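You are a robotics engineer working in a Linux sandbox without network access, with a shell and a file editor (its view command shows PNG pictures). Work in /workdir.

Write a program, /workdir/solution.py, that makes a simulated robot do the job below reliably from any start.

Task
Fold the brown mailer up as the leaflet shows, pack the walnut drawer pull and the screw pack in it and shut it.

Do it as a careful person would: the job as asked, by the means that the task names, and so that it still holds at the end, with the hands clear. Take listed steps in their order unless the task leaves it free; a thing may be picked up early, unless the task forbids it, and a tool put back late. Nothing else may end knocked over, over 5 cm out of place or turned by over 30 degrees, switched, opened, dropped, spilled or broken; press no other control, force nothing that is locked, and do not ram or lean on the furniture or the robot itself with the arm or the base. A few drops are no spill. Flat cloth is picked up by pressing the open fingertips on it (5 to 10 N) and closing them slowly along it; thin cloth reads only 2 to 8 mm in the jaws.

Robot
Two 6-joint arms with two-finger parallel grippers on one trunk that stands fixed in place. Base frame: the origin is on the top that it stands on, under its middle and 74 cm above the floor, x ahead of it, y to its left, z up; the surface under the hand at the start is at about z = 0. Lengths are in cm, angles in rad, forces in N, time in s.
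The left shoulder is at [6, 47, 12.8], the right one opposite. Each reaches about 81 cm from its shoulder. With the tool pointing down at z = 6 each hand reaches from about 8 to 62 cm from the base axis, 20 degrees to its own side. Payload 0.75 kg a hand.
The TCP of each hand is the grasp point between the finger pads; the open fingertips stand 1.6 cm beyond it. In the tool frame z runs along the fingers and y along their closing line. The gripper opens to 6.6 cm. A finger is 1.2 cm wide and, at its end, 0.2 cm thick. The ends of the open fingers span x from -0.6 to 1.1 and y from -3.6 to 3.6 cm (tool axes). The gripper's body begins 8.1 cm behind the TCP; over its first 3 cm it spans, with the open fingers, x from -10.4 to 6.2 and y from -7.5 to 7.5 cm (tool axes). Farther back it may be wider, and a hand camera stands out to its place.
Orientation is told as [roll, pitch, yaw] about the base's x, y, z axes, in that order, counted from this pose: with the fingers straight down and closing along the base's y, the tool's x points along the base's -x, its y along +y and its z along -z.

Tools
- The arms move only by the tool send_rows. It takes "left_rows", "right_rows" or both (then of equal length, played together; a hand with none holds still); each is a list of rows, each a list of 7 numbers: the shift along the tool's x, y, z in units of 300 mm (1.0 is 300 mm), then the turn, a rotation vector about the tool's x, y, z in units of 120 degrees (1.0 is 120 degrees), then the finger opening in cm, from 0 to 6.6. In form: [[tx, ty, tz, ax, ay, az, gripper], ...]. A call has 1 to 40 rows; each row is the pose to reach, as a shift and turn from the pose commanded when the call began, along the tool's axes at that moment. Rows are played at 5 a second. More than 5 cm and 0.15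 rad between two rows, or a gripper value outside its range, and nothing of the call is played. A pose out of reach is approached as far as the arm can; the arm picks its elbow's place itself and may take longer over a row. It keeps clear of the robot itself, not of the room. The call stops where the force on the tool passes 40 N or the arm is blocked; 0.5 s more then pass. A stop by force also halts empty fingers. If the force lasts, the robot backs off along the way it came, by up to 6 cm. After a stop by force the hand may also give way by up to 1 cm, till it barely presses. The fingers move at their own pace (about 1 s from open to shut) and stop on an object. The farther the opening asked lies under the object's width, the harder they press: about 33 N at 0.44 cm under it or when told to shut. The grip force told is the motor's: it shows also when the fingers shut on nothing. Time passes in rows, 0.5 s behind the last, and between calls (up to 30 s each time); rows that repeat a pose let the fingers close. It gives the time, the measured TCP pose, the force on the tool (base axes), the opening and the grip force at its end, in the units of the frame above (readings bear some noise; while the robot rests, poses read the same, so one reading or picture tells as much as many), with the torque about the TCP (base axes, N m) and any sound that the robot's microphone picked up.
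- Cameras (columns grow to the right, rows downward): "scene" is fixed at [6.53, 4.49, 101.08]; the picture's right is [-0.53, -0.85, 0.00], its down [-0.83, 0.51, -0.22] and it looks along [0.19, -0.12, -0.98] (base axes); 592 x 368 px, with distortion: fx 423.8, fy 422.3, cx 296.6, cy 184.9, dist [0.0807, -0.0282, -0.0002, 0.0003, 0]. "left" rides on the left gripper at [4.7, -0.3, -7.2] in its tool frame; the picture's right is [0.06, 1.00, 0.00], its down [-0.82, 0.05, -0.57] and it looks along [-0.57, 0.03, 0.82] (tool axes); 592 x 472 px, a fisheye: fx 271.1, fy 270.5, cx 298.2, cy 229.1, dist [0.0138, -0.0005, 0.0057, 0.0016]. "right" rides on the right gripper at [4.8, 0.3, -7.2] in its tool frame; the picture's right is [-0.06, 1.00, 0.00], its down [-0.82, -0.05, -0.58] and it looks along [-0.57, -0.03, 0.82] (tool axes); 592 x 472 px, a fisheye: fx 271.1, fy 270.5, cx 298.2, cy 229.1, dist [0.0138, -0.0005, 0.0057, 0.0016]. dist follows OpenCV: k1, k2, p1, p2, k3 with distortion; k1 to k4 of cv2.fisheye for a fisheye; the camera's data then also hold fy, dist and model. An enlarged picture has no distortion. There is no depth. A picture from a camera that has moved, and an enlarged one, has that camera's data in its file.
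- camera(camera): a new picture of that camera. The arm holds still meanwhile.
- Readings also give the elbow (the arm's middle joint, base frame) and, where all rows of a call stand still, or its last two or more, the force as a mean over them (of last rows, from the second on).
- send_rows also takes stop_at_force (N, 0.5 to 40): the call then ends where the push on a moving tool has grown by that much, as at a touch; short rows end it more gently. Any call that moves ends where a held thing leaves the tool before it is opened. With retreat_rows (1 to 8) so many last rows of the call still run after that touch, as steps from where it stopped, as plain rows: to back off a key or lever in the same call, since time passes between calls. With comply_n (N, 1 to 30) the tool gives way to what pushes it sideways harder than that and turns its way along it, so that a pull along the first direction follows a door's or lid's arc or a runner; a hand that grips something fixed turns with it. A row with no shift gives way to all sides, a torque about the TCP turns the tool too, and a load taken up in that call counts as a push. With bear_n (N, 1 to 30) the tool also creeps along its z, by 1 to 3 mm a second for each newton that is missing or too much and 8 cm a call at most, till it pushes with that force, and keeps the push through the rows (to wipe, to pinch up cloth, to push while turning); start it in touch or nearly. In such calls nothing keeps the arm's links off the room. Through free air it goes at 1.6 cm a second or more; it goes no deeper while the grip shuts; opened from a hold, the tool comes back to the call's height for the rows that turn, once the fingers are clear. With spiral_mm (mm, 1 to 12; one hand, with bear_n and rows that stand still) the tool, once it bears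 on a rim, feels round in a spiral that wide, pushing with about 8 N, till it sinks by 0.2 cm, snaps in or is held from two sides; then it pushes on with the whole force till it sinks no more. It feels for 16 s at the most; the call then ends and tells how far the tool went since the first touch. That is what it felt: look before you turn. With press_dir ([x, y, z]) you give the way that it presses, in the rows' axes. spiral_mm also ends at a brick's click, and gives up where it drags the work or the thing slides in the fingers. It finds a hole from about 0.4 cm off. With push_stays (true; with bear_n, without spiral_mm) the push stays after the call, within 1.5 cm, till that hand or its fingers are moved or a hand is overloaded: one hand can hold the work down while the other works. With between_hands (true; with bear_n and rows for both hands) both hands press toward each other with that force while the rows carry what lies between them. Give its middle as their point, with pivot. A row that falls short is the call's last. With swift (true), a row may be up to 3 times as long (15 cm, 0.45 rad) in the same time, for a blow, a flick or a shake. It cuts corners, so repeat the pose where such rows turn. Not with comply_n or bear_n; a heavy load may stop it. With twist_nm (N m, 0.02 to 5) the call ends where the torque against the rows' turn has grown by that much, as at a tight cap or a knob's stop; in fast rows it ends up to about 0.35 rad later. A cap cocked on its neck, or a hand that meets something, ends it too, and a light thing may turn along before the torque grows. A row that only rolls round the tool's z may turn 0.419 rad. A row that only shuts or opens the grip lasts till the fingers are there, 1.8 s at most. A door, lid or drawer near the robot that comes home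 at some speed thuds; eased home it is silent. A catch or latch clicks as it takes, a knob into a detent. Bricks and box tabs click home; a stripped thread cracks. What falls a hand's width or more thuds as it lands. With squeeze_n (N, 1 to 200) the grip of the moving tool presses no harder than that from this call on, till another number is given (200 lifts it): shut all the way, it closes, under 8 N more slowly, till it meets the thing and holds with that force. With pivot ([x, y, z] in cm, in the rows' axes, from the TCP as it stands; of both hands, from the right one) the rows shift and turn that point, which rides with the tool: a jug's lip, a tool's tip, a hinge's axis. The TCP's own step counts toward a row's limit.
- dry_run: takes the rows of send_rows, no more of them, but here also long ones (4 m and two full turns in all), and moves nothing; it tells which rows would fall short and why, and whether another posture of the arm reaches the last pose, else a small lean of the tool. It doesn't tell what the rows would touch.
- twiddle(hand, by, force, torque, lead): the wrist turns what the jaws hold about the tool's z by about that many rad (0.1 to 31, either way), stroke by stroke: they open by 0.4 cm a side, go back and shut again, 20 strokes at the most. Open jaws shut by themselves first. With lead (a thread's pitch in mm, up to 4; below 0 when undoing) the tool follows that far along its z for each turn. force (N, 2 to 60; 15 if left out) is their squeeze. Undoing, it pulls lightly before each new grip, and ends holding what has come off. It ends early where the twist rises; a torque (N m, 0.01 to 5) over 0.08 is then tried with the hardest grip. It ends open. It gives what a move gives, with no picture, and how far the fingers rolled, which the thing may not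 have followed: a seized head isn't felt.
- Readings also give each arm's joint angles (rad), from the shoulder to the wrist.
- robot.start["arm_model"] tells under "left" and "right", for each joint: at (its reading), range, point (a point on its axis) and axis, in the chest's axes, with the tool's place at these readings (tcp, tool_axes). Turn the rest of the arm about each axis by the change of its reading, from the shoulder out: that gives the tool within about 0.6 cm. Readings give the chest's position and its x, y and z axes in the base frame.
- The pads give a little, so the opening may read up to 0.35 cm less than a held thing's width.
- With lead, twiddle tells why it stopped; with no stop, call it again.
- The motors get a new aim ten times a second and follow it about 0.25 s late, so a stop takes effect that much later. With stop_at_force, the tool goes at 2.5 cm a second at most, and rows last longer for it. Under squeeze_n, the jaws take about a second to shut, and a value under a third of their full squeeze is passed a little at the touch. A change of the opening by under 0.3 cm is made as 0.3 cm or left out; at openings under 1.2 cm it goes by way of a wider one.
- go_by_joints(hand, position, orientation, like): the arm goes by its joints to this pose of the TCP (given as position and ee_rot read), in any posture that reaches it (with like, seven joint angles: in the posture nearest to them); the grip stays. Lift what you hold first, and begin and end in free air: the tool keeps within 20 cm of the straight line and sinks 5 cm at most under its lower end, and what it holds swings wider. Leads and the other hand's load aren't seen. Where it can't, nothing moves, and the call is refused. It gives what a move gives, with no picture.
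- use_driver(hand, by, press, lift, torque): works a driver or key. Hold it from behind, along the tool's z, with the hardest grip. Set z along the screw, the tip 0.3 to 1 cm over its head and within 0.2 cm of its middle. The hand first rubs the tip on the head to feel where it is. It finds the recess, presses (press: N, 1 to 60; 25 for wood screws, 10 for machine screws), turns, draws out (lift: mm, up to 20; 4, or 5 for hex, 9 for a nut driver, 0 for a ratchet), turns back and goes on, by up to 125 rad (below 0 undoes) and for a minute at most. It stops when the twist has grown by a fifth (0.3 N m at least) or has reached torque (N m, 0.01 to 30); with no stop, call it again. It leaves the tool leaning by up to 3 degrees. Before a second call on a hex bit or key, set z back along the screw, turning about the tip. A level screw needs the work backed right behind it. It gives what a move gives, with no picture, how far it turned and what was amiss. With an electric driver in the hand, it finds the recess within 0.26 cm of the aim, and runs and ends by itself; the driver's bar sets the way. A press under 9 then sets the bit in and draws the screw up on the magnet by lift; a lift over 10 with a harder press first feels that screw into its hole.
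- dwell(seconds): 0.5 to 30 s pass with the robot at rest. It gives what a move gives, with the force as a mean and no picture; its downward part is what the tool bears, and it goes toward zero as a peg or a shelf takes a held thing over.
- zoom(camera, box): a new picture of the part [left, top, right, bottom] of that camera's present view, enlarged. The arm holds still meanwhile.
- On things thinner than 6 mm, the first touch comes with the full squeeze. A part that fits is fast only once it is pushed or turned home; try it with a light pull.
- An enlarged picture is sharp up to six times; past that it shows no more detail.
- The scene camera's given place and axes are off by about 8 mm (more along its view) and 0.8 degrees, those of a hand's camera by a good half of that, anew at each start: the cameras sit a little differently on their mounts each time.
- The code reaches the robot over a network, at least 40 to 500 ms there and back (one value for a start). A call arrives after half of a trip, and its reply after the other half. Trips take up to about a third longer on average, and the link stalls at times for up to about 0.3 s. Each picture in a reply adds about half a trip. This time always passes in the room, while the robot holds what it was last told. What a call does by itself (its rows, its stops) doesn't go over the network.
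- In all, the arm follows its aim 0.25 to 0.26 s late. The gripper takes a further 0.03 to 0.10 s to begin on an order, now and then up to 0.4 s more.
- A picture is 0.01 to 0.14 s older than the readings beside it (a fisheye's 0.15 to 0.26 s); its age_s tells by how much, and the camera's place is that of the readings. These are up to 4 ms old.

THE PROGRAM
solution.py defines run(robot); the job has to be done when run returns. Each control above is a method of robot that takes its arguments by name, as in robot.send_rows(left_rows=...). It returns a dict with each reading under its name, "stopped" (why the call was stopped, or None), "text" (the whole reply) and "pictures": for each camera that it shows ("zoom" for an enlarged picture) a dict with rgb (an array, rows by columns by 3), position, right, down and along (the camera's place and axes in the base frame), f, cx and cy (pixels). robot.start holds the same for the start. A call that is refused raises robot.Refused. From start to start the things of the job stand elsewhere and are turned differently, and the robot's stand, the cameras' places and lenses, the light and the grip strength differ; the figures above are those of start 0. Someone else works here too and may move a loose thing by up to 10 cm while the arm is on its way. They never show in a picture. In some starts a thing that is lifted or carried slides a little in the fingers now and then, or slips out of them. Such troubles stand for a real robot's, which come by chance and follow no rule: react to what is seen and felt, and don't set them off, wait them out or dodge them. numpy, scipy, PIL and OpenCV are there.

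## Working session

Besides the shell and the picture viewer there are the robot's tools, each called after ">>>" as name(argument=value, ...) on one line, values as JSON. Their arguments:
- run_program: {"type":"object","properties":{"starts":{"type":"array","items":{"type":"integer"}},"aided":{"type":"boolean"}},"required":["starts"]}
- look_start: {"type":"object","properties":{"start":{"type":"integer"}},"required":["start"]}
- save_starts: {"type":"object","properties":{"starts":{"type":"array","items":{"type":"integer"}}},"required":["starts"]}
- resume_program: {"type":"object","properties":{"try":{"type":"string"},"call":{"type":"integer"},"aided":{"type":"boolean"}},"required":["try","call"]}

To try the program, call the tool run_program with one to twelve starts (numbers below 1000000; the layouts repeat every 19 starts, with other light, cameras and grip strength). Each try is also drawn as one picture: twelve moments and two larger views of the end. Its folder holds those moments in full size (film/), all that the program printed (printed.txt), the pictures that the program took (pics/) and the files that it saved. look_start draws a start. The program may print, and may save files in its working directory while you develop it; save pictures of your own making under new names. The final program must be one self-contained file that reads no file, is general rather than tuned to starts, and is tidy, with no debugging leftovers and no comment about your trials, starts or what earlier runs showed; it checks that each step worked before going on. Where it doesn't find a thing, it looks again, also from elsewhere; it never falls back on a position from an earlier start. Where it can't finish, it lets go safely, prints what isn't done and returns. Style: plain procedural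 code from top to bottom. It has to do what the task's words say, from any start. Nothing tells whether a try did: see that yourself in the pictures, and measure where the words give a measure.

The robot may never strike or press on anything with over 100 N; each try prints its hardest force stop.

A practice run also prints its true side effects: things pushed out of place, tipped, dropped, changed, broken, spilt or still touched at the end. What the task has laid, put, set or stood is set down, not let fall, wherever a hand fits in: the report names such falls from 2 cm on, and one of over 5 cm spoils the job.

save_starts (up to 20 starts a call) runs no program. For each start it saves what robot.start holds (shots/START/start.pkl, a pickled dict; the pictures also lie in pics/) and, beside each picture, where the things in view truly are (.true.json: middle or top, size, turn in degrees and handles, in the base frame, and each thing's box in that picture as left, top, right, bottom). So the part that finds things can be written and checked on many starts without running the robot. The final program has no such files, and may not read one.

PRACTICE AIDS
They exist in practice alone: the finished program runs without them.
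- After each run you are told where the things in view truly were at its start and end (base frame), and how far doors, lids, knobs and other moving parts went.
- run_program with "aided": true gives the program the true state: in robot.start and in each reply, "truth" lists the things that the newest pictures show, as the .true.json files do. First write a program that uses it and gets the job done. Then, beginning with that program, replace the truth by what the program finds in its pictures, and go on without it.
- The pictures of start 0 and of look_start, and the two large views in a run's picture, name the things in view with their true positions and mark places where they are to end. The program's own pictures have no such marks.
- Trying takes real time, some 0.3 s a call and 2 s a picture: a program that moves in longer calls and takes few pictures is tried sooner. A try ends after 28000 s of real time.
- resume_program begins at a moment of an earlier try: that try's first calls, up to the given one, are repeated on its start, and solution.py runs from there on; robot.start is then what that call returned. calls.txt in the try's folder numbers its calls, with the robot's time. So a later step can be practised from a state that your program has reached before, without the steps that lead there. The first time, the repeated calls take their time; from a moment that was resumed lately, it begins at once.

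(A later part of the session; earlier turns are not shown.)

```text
truly, at the start (base frame, cm): brown mailer middle [14.0, -0.8, 0.2], turned -98.0 degrees; walnut drawer pull middle [19.1, -34.6, 1.3], turned -156.0 degrees; brown mailer inside top [14.4, -0.9, 0.3], turned -98.0 degrees; screw pack middle [30.0, -23.6, 1.1], turned 63.0 degrees; brown mailer right inner wall middle [11.4, -18.5, 0.2], turned to 0.0 degrees (shut 90.0, open 0.0); brown mailer right lid wing middle [27.9, -13.1, 0.2], turned to 0.0 degrees (shut 90.0, open 0.0); brown mailer right back ear middle [20.0, -13.0, 0.2], turned to 0.0 degrees (shut 90.0, open 0.0); brown mailer right wall top middle [11.9, -15.6, 0.2], turned to -0.0 degrees (shut 90.0, open 0.0); brown mailer right outer wall middle [12.3, -12.7, 0.2], turned to -0.0 degrees (shut 90.0, open 0.0); brown mailer left inner wall middle [16.6, 16.9, 0.2], turned to -0.0 degrees (shut 90.0, open 0.0)
truly, at the end (base frame, cm): brown mailer middle [17.1, 0.4, 0.2], turned -91.0 degrees; walnut drawer pull middle [15.8, 0.3, 1.6], turned -90.0 degrees; brown mailer inside top [17.5, 0.4, 0.3], turned -91.0 degrees; screw pack middle [19.5, -2.2, 1.4], turned 85.0 degrees; brown mailer left lid wing middle [17.1, 8.2, 6.9], turned to 102.9 degrees (shut 90.0, open 0.0); brown mailer right lid wing middle [16.8, -7.4, 6.9], turned to 102.8 degrees (shut 90.0, open 0.0); brown mailer left wall top middle [17.2, 9.4, 5.5], turned to 79.9 degrees (shut 90.0, open 0.0); brown mailer right wall top middle [16.9, -8.6, 5.5], turned to 78.6 degrees (shut 90.0, open 0.0); brown mailer tuck flap middle [11.9, 0.5, 10.7], turned to 52.1 degrees (shut 90.0, open 0.0); brown mailer left outer wall middle [17.2, 9.7, 2.8], turned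 to 89.6 degrees (shut 90.0, open 0.0); brown mailer left inner wall middle [17.2, 9.0, 3.0], turned to 99.2 degrees (shut 90.0, open 0.0); brown mailer lid middle [18.1, 0.4, 8.4], turned to 53.0 degrees (shut 90.0, open 0.0); brown mailer left back ear middle [20.1, 9.4, 2.6], turned to 89.5 degrees (shut 90.0, open 0.0); brown mailer right outer wall middle [16.9, -9.0, 2.8], turned to 89.6 degrees (shut 90.0, open 0.0); brown mailer right back ear middle [19.8, -8.7, 2.6], turned to 89.5 degrees (shut 90.0, open 0.0); brown mailer right inner wall middle [16.9, -8.2, 3.0], turned to 100.4 degrees (shut 90.0, open 0.0)
truly, parts that move: brown mailer right inner wall turns from 90 (shut) to 0 (open) degrees: 0 at the start, 0 to 128 on the way, 100.4 at the end; brown mailer right lid wing turns from 90 (shut) to 0 (open) degrees: 0 at the start, 0 to 172 on the way, 102.8 at the end; brown mailer right back ear turns from 90 (shut) to 0 (open) degrees: 0 at the start, -26.9 to 162.7 on the way, 89.5 at the end; brown mailer right wall top turns from 90 (shut) to 0 (open) degrees: -0 at the start, -0.5 to 91.4 on the way, 78.6 at the end; brown mailer right outer wall turns from 90 (shut) to 0 (open) degrees: -0 at the start, -0.8 to 90.5 on the way, 89.6 at the end; brown mailer left inner wall turns from 90 (shut) to 0 (open) degrees: -0 at the start, -0 to 132.3 on the way, 99.2 at the end; brown mailer left wall top turns from 90 (shut) to 0 (open) degrees: -0 at the start, -0.8 to 99.4 on the way, 79.9 at the end; brown mailer left outer wall turns from 90 (shut) to 0 (open) degrees: -0 at the start, -0.1 to 90.6 on the way, 89.6 at the end

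start 32: the program ran to its end; ended at 805 s after 309 calls; force stops 1, the hardest at 40 N; side effects: order box is still touched; picture: runs/048_start32/film.png
truly, at the start (base frame, cm): brown mailer middle [15.7, -2.2, 0.2], turned 79.0 degrees; walnut drawer pull middle [34.1, 9.7, 1.3], turned -40.0 degrees; brown mailer inside top [15.4, -2.1, 0.3], turned 79.0 degrees; screw pack middle [11.0, 22.1, 1.1], turned 71.0 degrees; brown mailer front wall middle [23.4, -3.7, 0.2], turned to 0.0 degrees (shut 90.0, open 0.0); brown mailer right front ear middle [25.4, 7.4, 0.2], turned to -0.0 degrees (shut 90.0, open 0.0); brown mailer left front ear middle [21.1, -14.7, 0.2], turned to -0.0 degrees (shut 90.0, open 0.0); brown mailer right outer wall middle [18.0, 9.6, 0.2], turned to -0.0 degrees (shut 90.0, open 0.0); brown mailer left outer wall middle [13.5, -14.0, 0.2], turned to -0.0 degrees (shut 90.0, open 0.0); brown mailer right wall top middle [18.6, 12.5, 0.2], turned to -0.0 degrees (shut 90.0, open 0.0); brown mailer left wall top middle [12.9, -16.9, 0.2], turned to -0.0 degrees (shut 90.0, open 0.0); brown mailer right inner wall middle [19.1, 15.4, 0.2], turned to 0.0 degrees (shut 90.0, open 0.0); brown mailer left inner wall middle [12.3, -19.7, 0.2], turned to -0.0 degrees (shut 90.0, open 0.0); brown mailer back wall middle [8.1, -0.7, 0.2], turned to -0.0 degrees (shut 90.0, open 0.0); brown mailer right back ear middle [10.4, 10.3, 0.2], turned to 0.0 degrees (shut 90.0, open 0.0); brown mailer left back ear middle [6.1, -11.8, 0.2], turned to 0.0 degrees (shut 90.0, open 0.0)
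truly, at the end (base frame, cm): brown mailer middle [17.7, 1.4, 0.2], turned -89.0 degrees; walnut drawer pull middle [30.7, 45.6, 1.3], turned 1.0 degrees; brown mailer inside top [18.1, 1.4, 0.3], turned -89.0 degrees; screw pack middle [37.0, 37.6, 1.1], turned 161.0 degrees; brown mailer left front ear middle [14.4, 10.2, 2.8], turned to 91.6 degrees (shut 90.0, open 0.0); brown mailer left outer wall middle [17.4, 13.4, 0.2], turned to 0.8 degrees (shut 90.0, open 0.0); brown mailer left back ear middle [20.5, 10.3, 2.8], turned to 92.0 degrees (shut 90.0, open 0.0); brown mailer front wall middle [12.4, 1.2, 2.8], turned to 87.5 degrees (shut 90.0, open 0.0); brown mailer left wall top middle [17.3, 16.3, 0.2], turned to -0.5 degrees (shut 90.0, open 0.0); brown mailer left inner wall middle [17.2, 19.2, 0.3], turned to 0.4 degrees (shut 90.0, open 0.0); brown mailer back wall middle [23.0, 1.5, 2.8], turned to 86.3 degrees (shut 90.0, open 0.0); brown mailer left lid wing middle [23.3, 11.6, 10.5], turned to 0.8 degrees (shut 90.0, open 0.0); brown mailer lid middle [23.6, 1.5, 10.4], turned to -1.1 degrees (shut 90.0, open 0.0); brown mailer right front ear middle [14.9, -7.7, 2.8], turned to 89.3 degrees (shut 90.0, open 0.0); brown mailer right back ear middle [21.0, -7.6, 2.8], turned to 89.8 degrees (shut 90.0, open 0.0); brown mailer right inner wall middle [17.9, -8.9, 6.0], turned to 71.5 degrees (shut 90.0, open 0.0)
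truly, parts that move: brown mailer front wall turns from 90 (shut) to 0 (open) degrees: 0 at the start, 0 to 147.5 on the way, 87.5 at the end; brown mailer right front ear turns from 90 (shut) to 0 (open) degrees: -0 at the start, -30.8 to 163.5 on the way, 89.3 at the end; brown mailer left front ear turns from 90 (shut) to 0 (open) degrees: -0 at the start, -30.8 to 164.8 on the way, 91.6 at the end; brown mailer right outer wall turns from 90 (shut) to 0 (open) degrees: -0 at the start, -0.1 to 90.8 on the way, 52 at the end; brown mailer left outer wall turns from 90 (shut) to 0 (open) degrees: -0 at the start, -0 to 2.9 on the way, 0.8 at the end; brown mailer right wall top turns from 90 (shut) to 0 (open) degrees: -0 at the start, -0.6 to 78.5 on the way, 33.5 at the end; brown mailer left wall top turns from 90 (shut) to 0 (open) degrees: -0 at the start, -0.7 to 3.7 on the way, -0.5 at the end; brown mailer right inner wall turns from 90 (shut) to 0 (open) degrees: 0 at the start, 0 to 124.7 on the way, 71.5 at the end

start 24: the program ran to its end; ended at 360 s after 186 calls; force stops 2, the hardest at 52 N; side effects: order box lid is still touched; picture: runs/048_start24/film.png
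truly, at the start (base frame, cm): brown mailer middle [18.2, 7.7, 0.2], turned -105.0 degrees; walnut drawer pull middle [16.1, -28.4, 1.3], turned -128.0 degrees; brown mailer inside top [18.6, 7.6, 0.3], turned -105.0 degrees; screw pack middle [27.0, -25.2, 1.1], turned -168.0 degrees; brown mailer lid middle [33.1, 3.6, 0.2], turned to -0.0 degrees (shut 90.0, open 0.0); brown mailer back wall middle [25.7, 5.6, 0.2], turned to -0.0 degrees (shut 90.0, open 0.0); brown mailer right lid wing middle [30.5, -6.2, 0.2], turned to 0.0 degrees (shut 90.0, open 0.0); brown mailer right back ear middle [22.6, -5.2, 0.2], turned to 0.0 degrees (shut 90.0, open 0.0); brown mailer tuck flap middle [40.1, 1.7, 0.2], turned to -0.0 degrees (shut 90.0, open 0.0); brown mailer right outer wall middle [15.0, -3.9, 0.2], turned to -0.0 degrees (shut 90.0, open 0.0); brown mailer left lid wing middle [35.8, 13.3, 0.2], turned to 0.0 degrees (shut 90.0, open 0.0); brown mailer right wall top middle [14.3, -6.8, 0.2], turned to -0.0 degrees (shut 90.0, open 0.0); brown mailer left back ear middle [28.5, 16.5, 0.2], turned to 0.0 degrees (shut 90.0, open 0.0); brown mailer right inner wall middle [13.5, -9.6, 0.2], turned to 0.0 degrees (shut 90.0, open 0.0); brown mailer front wall middle [10.7, 9.7, 0.2], turned to 0.0 degrees (shut 90.0, open 0.0); brown mailer left outer wall middle [21.4, 19.2, 0.2], turned to -0.0 degrees (shut 90.0, open 0.0)
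truly, at the end (base frame, cm): brown mailer middle [25.3, -0.1, 0.2], turned -72.0 degrees; walnut drawer pull middle [30.4, -44.7, 1.3], turned 179.0 degrees; brown mailer inside top [25.7, 0.0, 0.3], turned -72.0 degrees; screw pack middle [36.1, -36.8, 1.1], turned -161.0 degrees; brown mailer lid middle [40.0, 4.7, 0.1], turned to 0.0 degrees (shut 90.0, open 0.0); brown mailer left lid wing middle [36.9, 14.3, 0.2], turned to 1.2 degrees (shut 90.0, open 0.0); brown mailer right lid wing middle [43.2, -4.9, 0.2], turned to 0.0 degrees (shut 90.0, open 0.0); brown mailer tuck flap middle [46.9, 7.0, 0.2], turned to 0.2 degrees (shut 90.0, open 0.0); brown mailer back wall middle [32.7, 2.3, 0.2], turned to -0.0 degrees (shut 90.0, open 0.0); brown mailer right back ear middle [36.1, -8.4, 0.2], turned to 0.4 degrees (shut 90.0, open 0.0); brown mailer left back ear middle [29.1, 12.9, 0.2], turned to 1.2 degrees (shut 90.0, open 0.0); brown mailer right outer wall middle [29.0, -11.5, 0.2], turned to 0.0 degrees (shut 90.0, open 0.0); brown mailer right wall top middle [30.0, -14.4, 0.2], turned to 0.4 degrees (shut 90.0, open 0.0); brown mailer left outer wall middle [21.5, 11.3, 0.2], turned to 0.4 degrees (shut 90.0, open 0.0); brown mailer right inner wall middle [30.9, -17.1, 0.2], turned to 0.7 degrees (shut 90.0, open 0.0); brown mailer left wall top middle [20.6, 14.1, 0.2], turned to 1.1 degrees (shut 90.0, open 0.0)
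truly, parts that move: brown mailer lid turns from 90 (shut) to 0 (open) degrees: -0 at the start, -0.3 to 0.6 on the way, 0 at the end; brown mailer back wall turns from 90 (shut) to 0 (open) degrees: -0 at the start, -0 to 1.2 on the way, -0 at the end; brown mailer right lid wing turns from 90 (shut) to 0 (open) degrees: 0 at the start, 0 to 0.2 on the way, 0 at the end; brown mailer right back ear turns from 90 (shut) to 0 (open) degrees: 0 at the start, 0 to 0.4 on the way, 0.4 at the end; brown mailer tuck flap turns from 90 (shut) to 0 (open) degrees: -0 at the start, -0 to 0.2 on the way, 0.2 at the end; brown mailer right outer wall turns from 90 (shut) to 0 (open) degrees: -0 at the start, -10.7 to 0.2 on the way, 0 at the end; brown mailer left lid wing turns from 90 (shut) to 0 (open) degrees: 0 at the start, 0 to 1.4 on the way, 1.2 at the end; brown mailer right wall top turns from 90 (shut) to 0 (open) degrees: -0 at the start, -0 to 9 on the way, 0.4 at the end

start 34: the program ran to its end; ended at 1086 s after 414 calls; force stops 0; side effects: none; picture: runs/048_start34/film.png
truly, at the start (base frame, cm): brown mailer middle [17.6, 8.7, 0.2], turned -105.0 degrees; walnut drawer pull middle [5.9, -17.9, 1.3], turned 28.0 degrees; brown mailer inside top [18.0, 8.6, 0.3], turned -105.0 degrees; screw pack middle [23.3, -23.2, 1.1], turned -115.0 degrees; brown mailer lid middle [32.6, 4.7, 0.2], turned to -0.0 degrees (shut 90.0, open 0.0); brown mailer tuck flap middle [39.6, 2.8, 0.2], turned to -0.0 degrees (shut 90.0, open 0.0); brown mailer left lid wing middle [35.3, 14.4, 0.2], turned to 0.0 degrees (shut 90.0, open 0.0); brown mailer back wall middle [25.2, 6.7, 0.2], turned to -0.0 degrees (shut 90.0, open 0.0); brown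 mailer right lid wing middle [30.0, -5.1, 0.2], turned to 0.0 degrees (shut 90.0, open 0.0); brown mailer left back ear middle [28.0, 17.6, 0.2], turned to 0.0 degrees (shut 90.0, open 0.0); brown mailer right back ear middle [22.1, -4.1, 0.2], turned to 0.0 degrees (shut 90.0, open 0.0); mailer leaflet middle [58.0, 14.7, 13.3], turned -101.0 degrees; brown mailer left outer wall middle [20.8, 20.3, 0.2], turned to -0.0 degrees (shut 90.0, open 0.0); brown mailer left wall top middle [21.6, 23.2, 0.2], turned to -0.0 degrees (shut 90.0, open 0.0); brown mailer right outer wall middle [14.5, -2.9, 0.2], turned to -0.0 degrees (shut 90.0, open 0.0); brown mailer left inner wall middle [22.3, 26.0, 0.2], turned to -0.0 degrees (shut 90.0, open 0.0)
truly, at the end (base frame, cm): brown mailer middle [19.2, 0.5, 0.2], turned -89.0 degrees; walnut drawer pull middle [17.9, 0.5, 1.6], turned 91.0 degrees; brown mailer inside top [19.6, 0.5, 0.3], turned -89.0 degrees; screw pack middle [21.9, -2.1, 1.4], turned -91.0 degrees; brown mailer left lid wing middle [18.9, 8.3, 6.9], turned to 102.9 degrees (shut 90.0, open 0.0); brown mailer right lid wing middle [19.2, -7.2, 6.9], turned to 102.9 degrees (shut 90.0, open 0.0); brown mailer left wall top middle [19.0, 9.5, 5.5], turned to 79.9 degrees (shut 90.0, open 0.0); brown mailer right wall top middle [19.4, -8.5, 5.5], turned to 82.5 degrees (shut 90.0, open 0.0); brown mailer tuck flap middle [13.9, 0.4, 10.9], turned to 47.5 degrees (shut 90.0, open 0.0); brown mailer lid middle [20.2, 0.5, 8.4], turned to 52.7 degrees (shut 90.0, open 0.0); brown mailer left outer wall middle [19.0, 9.9, 2.8], turned to 89.6 degrees (shut 90.0, open 0.0); brown mailer left inner wall middle [19.0, 9.2, 3.0], turned to 99.2 degrees (shut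 90.0, open 0.0); brown mailer right outer wall middle [19.4, -8.8, 2.8], turned to 89.5 degrees (shut 90.0, open 0.0); brown mailer left back ear middle [21.8, 9.6, 2.6], turned to 89.5 degrees (shut 90.0, open 0.0); brown mailer right inner wall middle [19.4, -8.1, 3.0], turned to 96.6 degrees (shut 90.0, open 0.0); brown mailer right back ear middle [22.2, -8.4, 2.6], turned to 89.4 degrees (shut 90.0, open 0.0)
truly, parts that move: brown mailer lid turns from 90 (shut) to 0 (open) degrees: -0 at the start, -37.1 to 86.5 on the way, 52.7 at the end; brown mailer tuck flap turns from 90 (shut) to 0 (open) degrees: -0 at the start, -0.5 to 102.6 on the way, 47.5 at the end; brown mailer left lid wing turns from 90 (shut) to 0 (open) degrees: 0 at the start, -1 to 172 on the way, 102.9 at the end; brown mailer back wall turns from 90 (shut) to 0 (open) degrees: -0 at the start, -0 to 148.6 on the way, 91.1 at the end; brown mailer right lid wing turns from 90 (shut) to 0 (open) degrees: 0 at the start, 0 to 172 on the way, 102.9 at the end; brown mailer left back ear turns from 90 (shut) to 0 (open) degrees: 0 at the start, -29.5 to 167.2 on the way, 89.5 at the end; brown mailer right back ear turns from 90 (shut) to 0 (open) degrees: 0 at the start, -29.5 to 165.1 on the way, 89.4 at the end; brown mailer left outer wall turns from 90 (shut) to 0 (open) degrees: -0 at the start, -0.1 to 90.6 on the way, 89.6 at the end

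start 28: the program ran to its end; ended at 1023 s after 427 calls; force stops 0; side effects: none; picture: runs/048_start28/film.png
truly, at the start (base frame, cm): brown mailer middle [16.2, -2.4, 0.2], turned -113.0 degrees; walnut drawer pull middle [24.9, -28.2, 1.3], turned -40.0 degrees; brown mailer inside top [16.6, -2.6, 0.3], turned -113.0 degrees; screw pack middle [42.5, -19.7, 1.1], turned 67.0 degrees; brown mailer left back ear middle [27.7, 4.9, 0.2], turned to 0.0 degrees (shut 90.0, open 0.0); brown mailer left lid wing middle [34.5, 0.8, 0.2], turned to 0.0 degrees (shut 90.0, open 0.0); brown mailer back wall middle [23.4, -5.5, 0.2], turned to -0.0 degrees (shut 90.0, open 0.0); brown mailer lid middle [30.4, -8.5, 0.2], turned to -0.0 degrees (shut 90.0, open 0.0); brown mailer left outer wall middle [20.9, 8.6, 0.2], turned to -0.0 degrees (shut 90.0, open 0.0); brown mailer left wall top middle [22.1, 11.4, 0.2], turned to -0.0 degrees (shut 90.0, open 0.0); brown mailer left inner wall middle [23.2, 14.1, 0.2], turned to -0.0 degrees (shut 90.0, open 0.0); brown mailer tuck flap middle [37.1, -11.3, 0.2], turned to -0.0 degrees (shut 90.0, open 0.0); brown mailer left front ear middle [13.6, 10.9, 0.2], turned to -0.0 degrees (shut 90.0, open 0.0); brown mailer right lid wing middle [26.6, -17.8, 0.2], turned to 0.0 degrees (shut 90.0, open 0.0); brown mailer right back ear middle [18.9, -15.7, 0.2], turned to 0.0 degrees (shut 90.0, open 0.0); brown mailer front wall middle [9.1, 0.6, 0.2], turned to 0.0 degrees (shut 90.0, open 0.0)
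truly, at the end (base frame, cm): brown mailer middle [18.2, 1.6, 0.2], turned -89.0 degrees; walnut drawer pull middle [16.8, 1.8, 1.6], turned 92.0 degrees; brown mailer inside top [18.6, 1.6, 0.3], turned -89.0 degrees; screw pack middle [20.6, -0.9, 1.4], turned 90.0 degrees; brown mailer left lid wing middle [17.9, 9.3, 6.9], turned to 102.9 degrees (shut 90.0, open 0.0); brown mailer left wall top middle [18.0, 10.6, 5.5], turned to 82.0 degrees (shut 90.0, open 0.0); brown mailer right lid wing middle [18.2, -6.2, 6.9], turned to 102.8 degrees (shut 90.0, open 0.0); brown mailer right wall top middle [18.4, -7.5, 5.5], turned to 90.9 degrees (shut 90.0, open 0.0); brown mailer tuck flap middle [13.0, 1.4, 10.7], turned to 51.6 degrees (shut 90.0, open 0.0); brown mailer lid middle [19.2, 1.6, 8.4], turned to 52.9 degrees (shut 90.0, open 0.0); brown mailer left outer wall middle [18.0, 10.9, 2.8], turned to 89.5 degrees (shut 90.0, open 0.0); brown mailer left back ear middle [20.8, 10.6, 2.6], turned to 89.4 degrees (shut 90.0, open 0.0); brown mailer left inner wall middle [18.0, 10.2, 3.0], turned to 97.1 degrees (shut 90.0, open 0.0); brown mailer left front ear middle [15.1, 10.5, 2.6], turned to 89.4 degrees (shut 90.0, open 0.0); brown mailer right outer wall middle [18.4, -7.8, 2.8], turned to 89.5 degrees (shut 90.0, open 0.0); brown mailer right back ear middle [21.3, -7.4, 2.6], turned to 89.4 degrees (shut 90.0, open 0.0)
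truly, parts that move: brown mailer left back ear turns from 90 (shut) to 0 (open) degrees: 0 at the start, -27 to 165.2 on the way, 89.4 at the end; brown mailer left lid wing turns from 90 (shut) to 0 (open) degrees: 0 at the start, 0 to 172 on the way, 102.9 at the end; brown mailer back wall turns from 90 (shut) to 0 (open) degrees: -0 at the start, -0 to 147.4 on the way, 90.9 at the end; brown mailer lid turns from 90 (shut) to 0 (open) degrees: -0 at the start, -35.4 to 86.1 on the way, 52.9 at the end; brown mailer left outer wall turns from 90 (shut) to 0 (open) degrees: -0 at the start, -0.1 to 90.5 on the way, 89.5 at the end; brown mailer left wall top turns from 90 (shut) to 0 (open) degrees: -0 at the start, -0.7 to 99.5 on the way, 82 at the end; brown mailer left inner wall turns from 90 (shut) to 0 (open) degrees: -0 at the start, -0 to 132.8 on the way, 97.1 at the end; brown mailer tuck flap turns from 90 (shut) to 0 (open) degrees: -0 at the start, -2.5 to 89 on the way, 51.6 at the end

start 20: the program ran to its end; ended at 1104 s after 432 calls; force stops 0; side effects: none; picture: runs/048_start20/film.png
truly, at the start (base frame, cm): brown mailer middle [25.0, -3.6, 0.2], turned -59.0 degrees; walnut drawer pull middle [21.8, -32.5, 1.3], turned -1.0 degrees; brown mailer inside top [25.3, -3.4, 0.3], turned -59.0 degrees; screw pack middle [45.5, -14.9, 1.1], turned -134.0 degrees; brown mailer back wall middle [31.7, 0.3, 0.2], turned to -0.0 degrees (shut 90.0, open 0.0); brown mailer left back ear middle [25.8, 9.9, 0.2], turned to 0.0 degrees (shut 90.0, open 0.0); brown mailer lid middle [38.2, 4.2, 0.2], turned to -0.0 degrees (shut 90.0, open 0.0); brown mailer left outer wall middle [18.8, 6.7, 0.2], turned to -0.0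 degrees (shut 90.0, open 0.0); brown mailer left lid wing middle [33.2, 13.0, 0.2], turned to 0.0 degrees (shut 90.0, open 0.0); brown mailer front wall middle [18.3, -7.6, 0.2], turned to 0.0 degrees (shut 90.0, open 0.0); brown mailer right back ear middle [37.3, -9.4, 0.2], turned to 0.0 degrees (shut 90.0, open 0.0); brown mailer left wall top middle [17.3, 9.3, 0.2], turned to -0.0 degrees (shut 90.0, open 0.0); brown mailer right outer wall middle [31.1, -14.0, 0.2], turned to -0.0 degrees (shut 90.0, open 0.0); brown mailer right lid wing middle [43.5, -4.4, 0.2], turned to 0.0 degrees (shut 90.0, open 0.0); brown mailer left front ear middle [12.6, 2.1, 0.2], turned to -0.0 degrees (shut 90.0, open 0.0); brown mailer left inner wall middle [15.8, 11.7, 0.2], turned to -0.0 degrees (shut 90.0, open 0.0)
truly, at the end (base frame, cm): brown mailer middle [18.7, 0.5, 0.2], turned -91.0 degrees; walnut drawer pull middle [17.6, 0.6, 1.6], turned 89.0 degrees; brown mailer inside top [19.1, 0.5, 0.3], turned -91.0 degrees; screw pack middle [21.5, -2.3, 1.4], turned -95.0 degrees; brown mailer left lid wing middle [18.8, 8.2, 6.9], turned to 102.9 degrees (shut 90.0, open 0.0); brown mailer right lid wing middle [18.4, -7.3, 6.9], turned to 102.8 degrees (shut 90.0, open 0.0); brown mailer left wall top middle [18.9, 9.5, 5.5], turned to 79.6 degrees (shut 90.0, open 0.0); brown mailer right wall top middle [18.5, -8.6, 5.5], turned to 84.0 degrees (shut 90.0, open 0.0); brown mailer tuck flap middle [13.5, 0.6, 10.6], turned to 53.6 degrees (shut 90.0, open 0.0); brown mailer left outer wall middle [18.9, 9.8, 2.8], turned to 89.6 degrees (shut 90.0, open 0.0); brown mailer left inner wall middle [18.9, 9.1, 3.0], turned to 99.5 degrees (shut 90.0, open 0.0); brown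 mailer right outer wall middle [18.5, -8.9, 2.8], turned to 89.5 degrees (shut 90.0, open 0.0); brown mailer lid middle [19.7, 0.4, 8.4], turned to 52.9 degrees (shut 90.0, open 0.0); brown mailer right inner wall middle [18.5, -8.2, 3.0], turned to 95.2 degrees (shut 90.0, open 0.0); brown mailer right back ear middle [21.4, -8.6, 2.6], turned to 89.4 degrees (shut 90.0, open 0.0); brown mailer right front ear middle [15.6, -8.5, 2.6], turned to 89.4 degrees (shut 90.0, open 0.0)
truly, parts that move: brown mailer back wall turns from 90 (shut) to 0 (open) degrees: -0 at the start, -0 to 148.2 on the way, 90.9 at the end; brown mailer left back ear turns from 90 (shut) to 0 (open) degrees: 0 at the start, -27.9 to 166 on the way, 89.5 at the end; brown mailer lid turns from 90 (shut) to 0 (open) degrees: -0 at the start, -37.3 to 86.5 on the way, 52.9 at the end; brown mailer left outer wall turns from 90 (shut) to 0 (open) degrees: -0 at the start, -0 to 90.6 on the way, 89.6 at the end; brown mailer left lid wing turns from 90 (shut) to 0 (open) degrees: 0 at the start, 0 to 172 on the way, 102.9 at the end; brown mailer front wall turns from 90 (shut) to 0 (open) degrees: 0 at the start, 0 to 152.2 on the way, 90.7 at the end; brown mailer right back ear turns from 90 (shut) to 0 (open) degrees: 0 at the start, -27.9 to 164.7 on the way, 89.4 at the end; brown mailer left wall top turns from 90 (shut) to 0 (open) degrees: -0 at the start, -0.8 to 99.4 on the way, 79.6 at the end

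start 21: the program ran to its end; ended at 937 s after 407 calls; force stops 1, the hardest at 40 N; side effects: none; picture: runs/048_start21/film.png
truly, at the start (base frame, cm): brown mailer middle [16.6, 8.7, 0.2], turned -100.0 degrees; walnut drawer pull middle [24.1, -24.6, 1.3], turned 158.0 degrees; brown mailer inside top [17.0, 8.7, 0.3], turned -100.0 degrees; screw pack middle [24.8, -33.3, 1.1], turned 63.0 degrees; brown mailer lid middle [31.8, 5.9, 0.2], turned to -0.0 degrees (shut 90.0, open 0.0); brown mailer tuck flap middle [38.9, 4.6, 0.2], turned to -0.0 degrees (shut 90.0, open 0.0); brown mailer left lid wing middle [33.7, 15.8, 0.2], turned to 0.0 degrees (shut 90.0, open 0.0); brown mailer right lid wing middle [30.0, -4.0, 0.2], turned to 0.0 degrees (shut 90.0, open 0.0); brown mailer back wall middle [24.3, 7.3, 0.2], turned to -0.0 degrees (shut 90.0, open 0.0); brown mailer left back ear middle [26.2, 18.4, 0.2], turned to 0.0 degrees (shut 90.0, open 0.0); brown mailer right back ear middle [22.1, -3.7, 0.2], turned to 0.0 degrees (shut 90.0, open 0.0); brown mailer left outer wall middle [18.8, 20.5, 0.2], turned to -0.0 degrees (shut 90.0, open 0.0); brown mailer right outer wall middle [14.4, -3.1, 0.2], turned to -0.0 degrees (shut 90.0, open 0.0); brown mailer left wall top middle [19.3, 23.5, 0.2], turned to -0.0 degrees (shut 90.0, open 0.0); brown mailer right wall top middle [13.9, -6.0, 0.2], turned to -0.0 degrees (shut 90.0, open 0.0); mailer leaflet middle [64.4, 1.0, 13.3], turned -90.0 degrees
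truly, at the end (base frame, cm): brown mailer middle [19.4, 1.6, 0.2], turned -79.0 degrees; walnut drawer pull middle [18.1, 0.8, 1.6], turned -79.0 degrees; screw pack middle [22.4, -0.9, 1.4], turned 100.0 degrees; brown mailer left wall top middle [17.7, 10.4, 5.5], turned to 80.4 degrees (shut 90.0, open 0.0); brown mailer right wall top middle [21.1, -7.3, 5.5], turned to 80.4 degrees (shut 90.0, open 0.0); brown mailer left outer wall middle [17.7, 10.7, 2.8], turned to 89.5 degrees (shut 90.0, open 0.0); brown mailer left lid wing middle [18.0, 9.2, 3.4], turned to 103.0 degrees (shut 90.0, open 0.0); brown mailer left inner wall middle [17.8, 10.0, 3.0], turned to 98.7 degrees (shut 90.0, open 0.0); brown mailer left front ear middle [14.8, 9.9, 2.7], turned to 89.4 degrees (shut 90.0, open 0.0); brown mailer right outer wall middle [21.1, -7.6, 2.8], turned to 89.5 degrees (shut 90.0, open 0.0); brown mailer right front ear middle [18.2, -7.8, 2.7], turned to 89.4 degrees (shut 90.0, open 0.0); brown mailer right inner wall middle [21.0, -6.9, 3.0], turned to 98.7 degrees (shut 90.0, open 0.0); brown mailer right lid wing middle [20.9, -6.1, 3.4], turned to 103.0 degrees (shut 90.0, open 0.0); brown mailer lid middle [19.4, 1.6, 5.2], turned to 91.2 degrees (shut 90.0, open 0.0); brown mailer back wall middle [24.4, 2.5, 2.8], turned to 91.3 degrees (shut 90.0, open 0.0); brown mailer tuck flap middle [14.6, 0.6, 2.7], turned to 88.3 degrees (shut 90.0, open 0.0)
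truly, parts that move: brown mailer lid turns from 90 (shut) to 0 (open) degrees: -0 at the start, -39.3 to 91.2 on the way, 91.2 at the end; brown mailer tuck flap turns from 90 (shut) to 0 (open) degrees: -0 at the start, -1.1 to 107.8 on the way, 88.3 at the end; brown mailer left lid wing turns from 90 (shut) to 0 (open) degrees: 0 at the start, -0.3 to 172 on the way, 103 at the end; brown mailer right lid wing turns from 90 (shut) to 0 (open) degrees: 0 at the start, 0 to 172 on the way, 103 at the end; brown mailer back wall turns from 90 (shut) to 0 (open) degrees: -0 at the start, -0 to 148.1 on the way, 91.3 at the end; brown mailer left back ear turns from 90 (shut) to 0 (open) degrees: 0 at the start, -27.8 to 144 on the way, 89.5 at the end; brown mailer right back ear turns from 90 (shut) to 0 (open) degrees: 0 at the start, -27.8 to 162.8 on the way, 89.4 at the end; brown mailer left outer wall turns from 90 (shut) to 0 (open) degrees: -0 at the start, -0.1 to 90.5 on the way, 89.5 at the end
```

```bash
cd /workdir; cat > brief <<'EOF'
#!/bin/bash
# brief RUN [START]: only what is amiss, and the last mark
cd /workdir; for d in runs/$(printf %03d $((10#$1)))_start${2:-*}; do echo "== $d"; (grep -v "MARK\|survey \[\|pack scene None" $d/notes.txt | awk '!/ see /||/BAD/'; grep MARK $d/notes.txt | tail -1) | sed 's/ (the readings are from after the stop)//; s/the force on the tool passed its limit at //' | cut -c1-${W:-170} | tail -${N:-14}; done
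EOF
chmod +x brief; ./brief 48
```

```text
== runs/048_start20
[27 36s] spot pack right None [45.5, -14.9, 1.1] -134.0 0
[179 384s] see fold_back_wall d[-1 -1  0] bw=89/88 rbe=-13/-13 rlw=15/11 BAD
  ! 253 heard: click
  ! 288 heard: click
[314 761s] see fold_wings_and_flap d[5 0 0] BAD llw=57/56? l=-24/-20 BAD
[320 788s] FIT FAILED ('left lid wing', 'lid')
[366 908s] see stow d[6 1 0] BAD
[393 980s] see pin d[-2  3  0] BAD
[432 1103s]  Trouble('the lid does not stay shut')
[432 1103s] MARK fail: bw=91 lbe=90 liw=100 llw=103 low=90 lwt=80 l=53 rbe=89 rfe=89 riw=95 rlw=103 row=90 rwt=84 tf=54 | 18.7,0.5,-91 | l[-2  2 -1] r[-2 -2 -1]
== runs/048_start21
[24 25s] spot pack scene [  26.   -34.  -111.9] [24.8, -33.3, 1.1] 63.0 0
  ! 122 stopped in row 2 (left hand): 40 N
  ! 263 heard: click
  ! 298 heard: click
[358 838s] see stow d[ 5 -1  1] BAD
[365 849s] spot pack scene [ 23.9  -0.9 -75.1] [22.5, -0.9, 1.4] 100.0 0
[372 865s] FIT FAILED ()
[376 865s] FIT FAILED ()
[407 937s] MARK 12 shut the lid: bw=91 lbe=90 lfe=89 liw=99 llw=103 low=90 lwt=80 l=91 rfe=89 riw=99 rlw=103 row=90 rwt=80 | 19.4,1.6,-79 | l[-1  1 -2] r[0 1 0]
== runs/048_start24
[30 37s] spot pull scene [ 17.3 -28.1  53.1] [16.1, -28.4, 1.3] -128.0 0
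  ! 127 stopped in row 3 (right hand): 42 N
  ! 144 stopped in row 3 (right hand): 52 N
[185 360s] _answer < call < f < play < move < _move < pry < pry_lid_wing < insist < raise_back_wall < insist Refused('row 1 steps farther than a row can; nothing moved')
[185 360s] MARK fail:  | 25.3,-0.1,-72 | l[-2  1 -3] r[-65 -32 -11]
== runs/048_start25
  ! 236 heard: click
  ! 269 heard: click
[356 950s] see pin d[4 2 0] BAD
[382 1037s] MARK 12 shut the lid: lbe=90 lfe=89 liw=98 llw=103 low=90 lwt=81 rbe=90 rfe=89 riw=100 rlw=103 row=90 rwt=79 | 15.9,0.9,-96 | l[-2  0  2] r[-1 -2  0]
== runs/048_start27
  ! 243 heard: click
  ! 278 heard: click
[329 829s] see fold_wings_and_flap d[5 1 0] BAD rlw=104/103? l=-24/-21
[338 850s] see stow d[12 -2  1] BAD
[344 864s] see lies_in_tray d[11 -2  1] BAD
[352 880s] see stow d[14 -3  1] BAD
[358 894s] see lies_in_tray d[13 -1  0] BAD
[362 894s] see shut_lid d[12 -1  0] BAD l=-35/-21 BAD tf=48/49
[365 905s] FIT FAILED ()
[369 905s] FIT FAILED ()
[374 912s] FIT FAILED ()
[379 918s] see pin d[ 6 -1  0] BAD
[433 1090s]  Trouble('the lid does not stay shut')
[433 1090s] MARK fail: lbe=90 lfe=90 liw=100 llw=103 low=90 lwt=80 l=53 riw=104 rlw=103 row=90 rwt=75 tf=51 | 18.5,1.4,-89 | l[2 0 2] r[-2 -1 -1]
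== runs/048_start28
  ! 251 heard: click
  ! 286 heard: click
[427 1023s]  Trouble('the lid does not stay shut')
[427 1023s] MARK fail: lbe=89 lfe=89 liw=97 llw=103 low=90 lwt=82 l=53 rbe=89 riw=88 rlw=103 row=90 rwt=91 tf=52 | 18.2,1.6,-89 | l[ 2  0 -2] r[ 0  2 -4]
== runs/048_start32
  ! 305 stopped in row 1 (right hand): 40 N
[309 804s]  Trouble('the right side wall does not lock')
[309 804s] MARK fail: bw=86 fw=88 lbe=92 lfe=92 rbe=90 rfe=89 riw=72 row=52 | 17.7,1.4,-89 | l[0 0 0] r[-1  0 -2]g6.43
== runs/048_start33
[24 26s] spot pack scene [   9.1  -31.5 -157.9] [10.5, -32.1, 1.1] -152.0 0
[27 35s] spot pack right [  9.3 -31.7  27.1] [10.5, -32.1, 1.1] -152.0 0
[28 35s] spot pull scene None [14.0, -21.0, 1.3] 13.0 0
[30 39s] spot pull right None [14.0, -21.0, 1.3] 13.0 0
[35 45s] spot pack right [  9.2 -31.6  27.4] [10.5, -32.1, 1.1] -152.0 0
[182 401s] see fold_ears d[ 5 -3 -2] BAD rfe=91/90 fw=82/82
[252 583s] FIT FAILED ('right outer wall', 'right wall top', 'right inner wall')
[270 628s] see fold_side d[ 3 -2 -1] BAD row=54/52 rwt=20/32? riw=81/72
[277 647s] FIT FAILED ('right outer wall', 'right wall top', 'right inner wall')
[281 647s]  Trouble('the right side wall does not lock')
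[281 647s] MARK fail: bw=84 fw=88 lbe=92 lfe=92 rbe=90 rfe=89 riw=72 row=52 | 17.1,0.9,-92 | l[ 0  0 -1] r[ 0  0 -2]g6.43
== runs/048_start34
  ! 238 heard: click
  ! 273 heard: click
[414 1085s]  Trouble('the lid does not stay shut')
[414 1085s] MARK fail: lbe=90 liw=99 llw=103 low=90 lwt=80 l=53 rbe=89 riw=97 rlw=103 row=90 rwt=82 tf=48 | 19.2,0.5,-89 | l[-2 -1  0] r[ 1 -1 -3]
== runs/048_start36
[48 67s] see place_blank d[ 0 -1 -2] BAD
[54 79s] see place_blank d[ 0 -1 -2] BAD
[78 107s] see pin d[-1 -1 -2] BAD
[227 485s] see fold_side d[ 1 -1 -2] BAD row=50/48
  ! 240 heard: click
  ! 275 heard: click
[307 694s] see fold_wings_and_flap d[ 0 -2 -2] BAD llw=103/103? l=-22/-21
[312 706s] see pin d[-1  0 -2] BAD
[314 706s] see fold_wings_and_flap d[-1  0 -2] BAD l=-23/-21 rlw=13/13?
[330 766s] spot pack right [ 37.1 -37.9  21.3] [37.4, -36.7, 1.1] 21.0 0
[415 982s]  Trouble('the lid does not stay shut')
[415 982s] MARK fail: lbe=90 liw=99 llw=103 low=90 lwt=80 l=53 rbe=90 riw=100 rlw=103 row=90 rwt=79 tf=52 | 17.1,0.4,-91 | l[ 1  0 -1] r[-2 -1 -1]
```

```bash
cd /workdir && cat > tr <<'EOF'
#!/bin/bash
# tr RUN START FROM TO
cd /workdir; awk -v a=$3 -v b=$4 '{n=$1; if(n=="!")n=$2; gsub(/\[/,"",n); if(n+0>=a&&n+0<=b)print}' runs/$(printf %03d $((10#$1)))_start$2/trace.txt | grep -v "withdraw:" | sed 's/ (the readings are from after the stop)//; s/the force on the tool passed its limit at //; s/ [0-9]*s\]/]/; s/  */ /g; s/\[ /[/g' | cut -c1-${W:-150}
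EOF
chmod +x tr; grep "MARK 6" runs/048_start3[23]/notes.txt; ./tr 48 32 255 285; ./tr 48 33 232 256; echo; ./tr 48 34 228 240;  ./tr 48 28 244 252
```

```text
runs/048_start32/notes.txt:[252 644s] MARK 6 ld in the ears: bw=80 fw=82 lbe=92 lfe=92 rbe=90 rfe=91 rlw=12 | 18.0,1.2,-89 | l[ 1  1 -1]g6.38 r[ 0 -1  0]
runs/048_start33/notes.txt:[216 494s] MARK 6 ld in the ears: bw=79 fw=81 lbe=92 lfe=92 rbe=89 rfe=90 rlw=11 | 17.6,0.8,-92 | l[ 1 -1  0]g6.43 r[ 1 -1  0]
[257] see raise_side d[1 0 -2] fw=82/82?
[260] raise_side: fw=88 | 17.9,1.2,-89 | l[0 2 -1]g0.25 r[0 -2 0]
[261] raise_side: row=4 | 17.7,1.2,-89 t3 | l[0 1 0] r[0 -1 -1]
[262] pin: riw=2 row=6 rwt=3 | 17.7,1.3,-89 | l[-1 1 -1] r[0 0 0]
[264] raise_side: row=49 | 17.7,1.3,-89 | l[-1 1 -1] r[-1 0 0]
[269] see fold_side d[0 0 -1] row=50/49
[270] roll_over: row=86 | 17.7,1.3,-89 | l[-1 1 -1] r[1 0 -2]
[271] roll_over: riw=11 row=90 rwt=13 | 17.7,1.3,-89 | l[-1 1 -1] r[1 0 0]
[272] roll_over: rwt=37 | 17.7,1.3,-89 | l[-1 1 -1] r[-1 1 2]
[273] roll_over: row=87 rwt=64 | 17.7,1.3,-89 | l[-1 1 -1] r[-3 1 3]
[274] roll_over: rbe=93 riw=17 row=89 rwt=78 | 17.7,1.3,-89 | l[-1 1 -1] r[-2 1 2]
[275] roll_over: rbe=98 rfe=97 riw=39 row=91 | 17.7,1.3,-89 | l[-2 1 -1] r[-2 1 4]
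[276] roll_over: rbe=96 rfe=100 riw=63 | 17.7,1.3,-89 | l[-2 1 -1] r[-1 1 5]
 ! 277 stopped in row 1 (right hand): the held thing left the tool
[278] roll_over: rbe=92 rfe=91 riw=87 rwt=75 | 17.7,1.3,-89 | l[-2 1 -1] r[0 1 1]
[279] roll_over: rbe=89 rfe=89 riw=114 rwt=53 | 17.7,1.3,-89 | l[-2 1 -1] r[-2 1 2]g1.49
[280] roll_over: riw=110 rwt=70 | 17.7,1.3,-89 | l[-2 1 -1] r[1 0 0]g0.99
[281] roll_over: riw=125 rwt=37 | 17.7,1.3,-89 | l[-1 1 -1] r[-2 2 1]g1.68
[282] roll_over: riw=110 rwt=70 | 17.6,1.2,-89 | l[-1 1 -1] r[2 0 -1]g1.22
[283] roll_over: riw=125 rwt=37 | 17.6,1.2,-89 | l[-1 1 -1] r[-2 1 0]g1.70
[284] roll_over: riw=110 rwt=70 | 17.6,1.2,-89 | l[-1 0 -1] r[2 0 -2]g1.22
[285] roll_over: rbe=87 riw=72 row=52 rwt=42 | 17.6,1.2,-89 | l[-1 0 -1] r[1 0 -3]
[233] see fold_side d[1 0 -1] row=50/48
[234] roll_over: row=86 rwt=3 | 17.2,1.0,-92 | l[-1 0 -1] r[1 1 -1]
[235] roll_over: riw=10 row=90 rwt=12 | 17.2,1.0,-92 | l[-1 0 -1] r[1 1 1]
[236] roll_over: riw=12 rwt=33 | 17.2,1.0,-92 | l[-1 0 -1] r[-1 1 3]
[237] roll_over: row=87 rwt=61 | 17.2,1.0,-92 | l[-1 0 -1] r[-2 1 3]
[238] roll_over: rbe=94 riw=15 rwt=80 | 17.2,1.0,-92 | l[-1 0 -1] r[-2 0 3]
[239] roll_over: rbe=99 rfe=93 riw=45 row=91 rwt=72 | 17.2,1.0,-92 | l[-1 0 -1] r[-2 0 5]
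 ! 240 stopped in row 1 (right hand): the held thing left the tool
[241] roll_over: rbe=94 rfe=90 riw=73 | 17.2,1.0,-92 | l[-1 0 -1] r[-1 0 2]
[242] roll_over: rbe=89 riw=90 row=89 rwt=69 | 17.2,1.0,-92 | l[-1 0 -1] r[-1 0 0]
[243] roll_over: riw=112 rwt=56 | 17.2,1.0,-92 | l[-1 0 -1] r[-4 1 1]g1.50
[244] roll_over: riw=117 row=90 rwt=63 | 17.1,1.0,-92 | l[0 0 -1] r[-1 -1 0]g0.95
[245] roll_over: riw=125 rwt=37 | 17.1,0.9,-92 | l[1 0 -1] r[-3 0 0]g1.70
[246] roll_over: bw=80 riw=116 rwt=64 | 17.0,0.8,-92 | l[1 -1 -1] r[3 -2 -2]g1.19
[247] roll_over: riw=125 rwt=37 | 17.0,0.8,-92 | l[1 -1 -1] r[-3 0 -1]g1.70
[248] roll_over: riw=115 rwt=65 | 17.0,0.8,-92 | l[1 -1 -1] r[2 -1 -1]g1.19
[249] roll_over: rbe=86 riw=72 row=52 rwt=40 | 17.0,0.8,-92 | l[1 -1 -1] r[1 -1 -1]
[252] FIT FAILED ('right outer wall', 'right wall top', 'right inner wall')
[256] see fold_side d[1 -1 -1] row=53/52 rwt=30/40? riw=80/72

[228] roll_over: row=86 | 17.8,0.9,-90 | l[0 1 0] r[2 0 0]
[229] roll_over: riw=11 row=91 rwt=13 | 17.8,0.9,-90 | l[0 1 0] r[0 1 1]
[230] roll_over: riw=12 rwt=36 | 17.8,0.9,-90 | l[0 1 0] r[-2 0 3]
[231] roll_over: row=88 rwt=64 | 17.8,0.9,-90 | l[0 1 0] r[-2 0 2]
[232] roll_over: riw=10 rwt=87 | 17.8,0.9,-90 | l[0 1 0] r[-2 0 2]
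[233] roll_over: rbe=96 riw=29 row=91 rwt=89 | 17.8,0.9,-90 | l[0 1 0] r[-2 0 3]
[234] roll_over: rbe=91 riw=54 rwt=91 | 17.8,0.9,-90 | l[0 1 0] r[-1 0 1]
 ! 235 stopped in row 1 (right hand): the held thing left the tool
[236] roll_over: rfe=89 riw=66 row=89 rwt=94 | 17.8,0.9,-90 | l[0 1 0] r[0 0 -1]g1.64
[237] roll_over: rbe=89 riw=103 rwt=66 | 17.8,0.9,-90 | l[0 1 0] r[-3 0 2]g1.49
 ! 238 heard: click
[238] roll_over: riw=98 row=90 rwt=83 | 17.7,0.9,-90 | l[0 1 0] r[0 -1 1]g0.99
[239] roll_over: | 17.7,0.9,-90 | l[0 1 0] r[3 -1 -3]
[244] roll_over: riw=11 row=84 rwt=88 | 17.9,1.7,-90 | l[-1 1 -1] r[-1 0 3]
[245] roll_over: rbe=99 riw=18 row=90 | 17.9,1.7,-90 | l[-1 1 -1] r[-5 0 7]g3.08
[246] roll_over: rbe=93 riw=42 rwt=94 | 17.9,1.7,-90 | l[-1 1 -1] r[-3 0 4]
[247] roll_over: bw=86 rbe=89 riw=53 rwt=97 | 17.9,1.7,-90 | l[-1 1 -1] r[-4 0 3]
[248] roll_over: riw=98 rwt=74 | 17.9,1.7,-90 | l[-1 1 -1] r[-5 0 5]g1.40
[249] roll_over: riw=101 rwt=71 | 17.9,1.6,-90 | l[-1 1 -1] r[-4 0 5]g1.25
[250] roll_over: riw=132 rwt=29 | 17.9,1.6,-90 | l[-1 1 -1] r[-6 0 6]g1.43
 ! 251 heard: click
[251] roll_over: riw=87 rwt=94 | 17.8,1.6,-90 | l[-1 1 -2] r[-2 0 3]g1.10
[252] roll_over: bw=88 rwt=92 | 17.8,1.6,-90 | l[-1 1 -2] r[0 1 0]
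```

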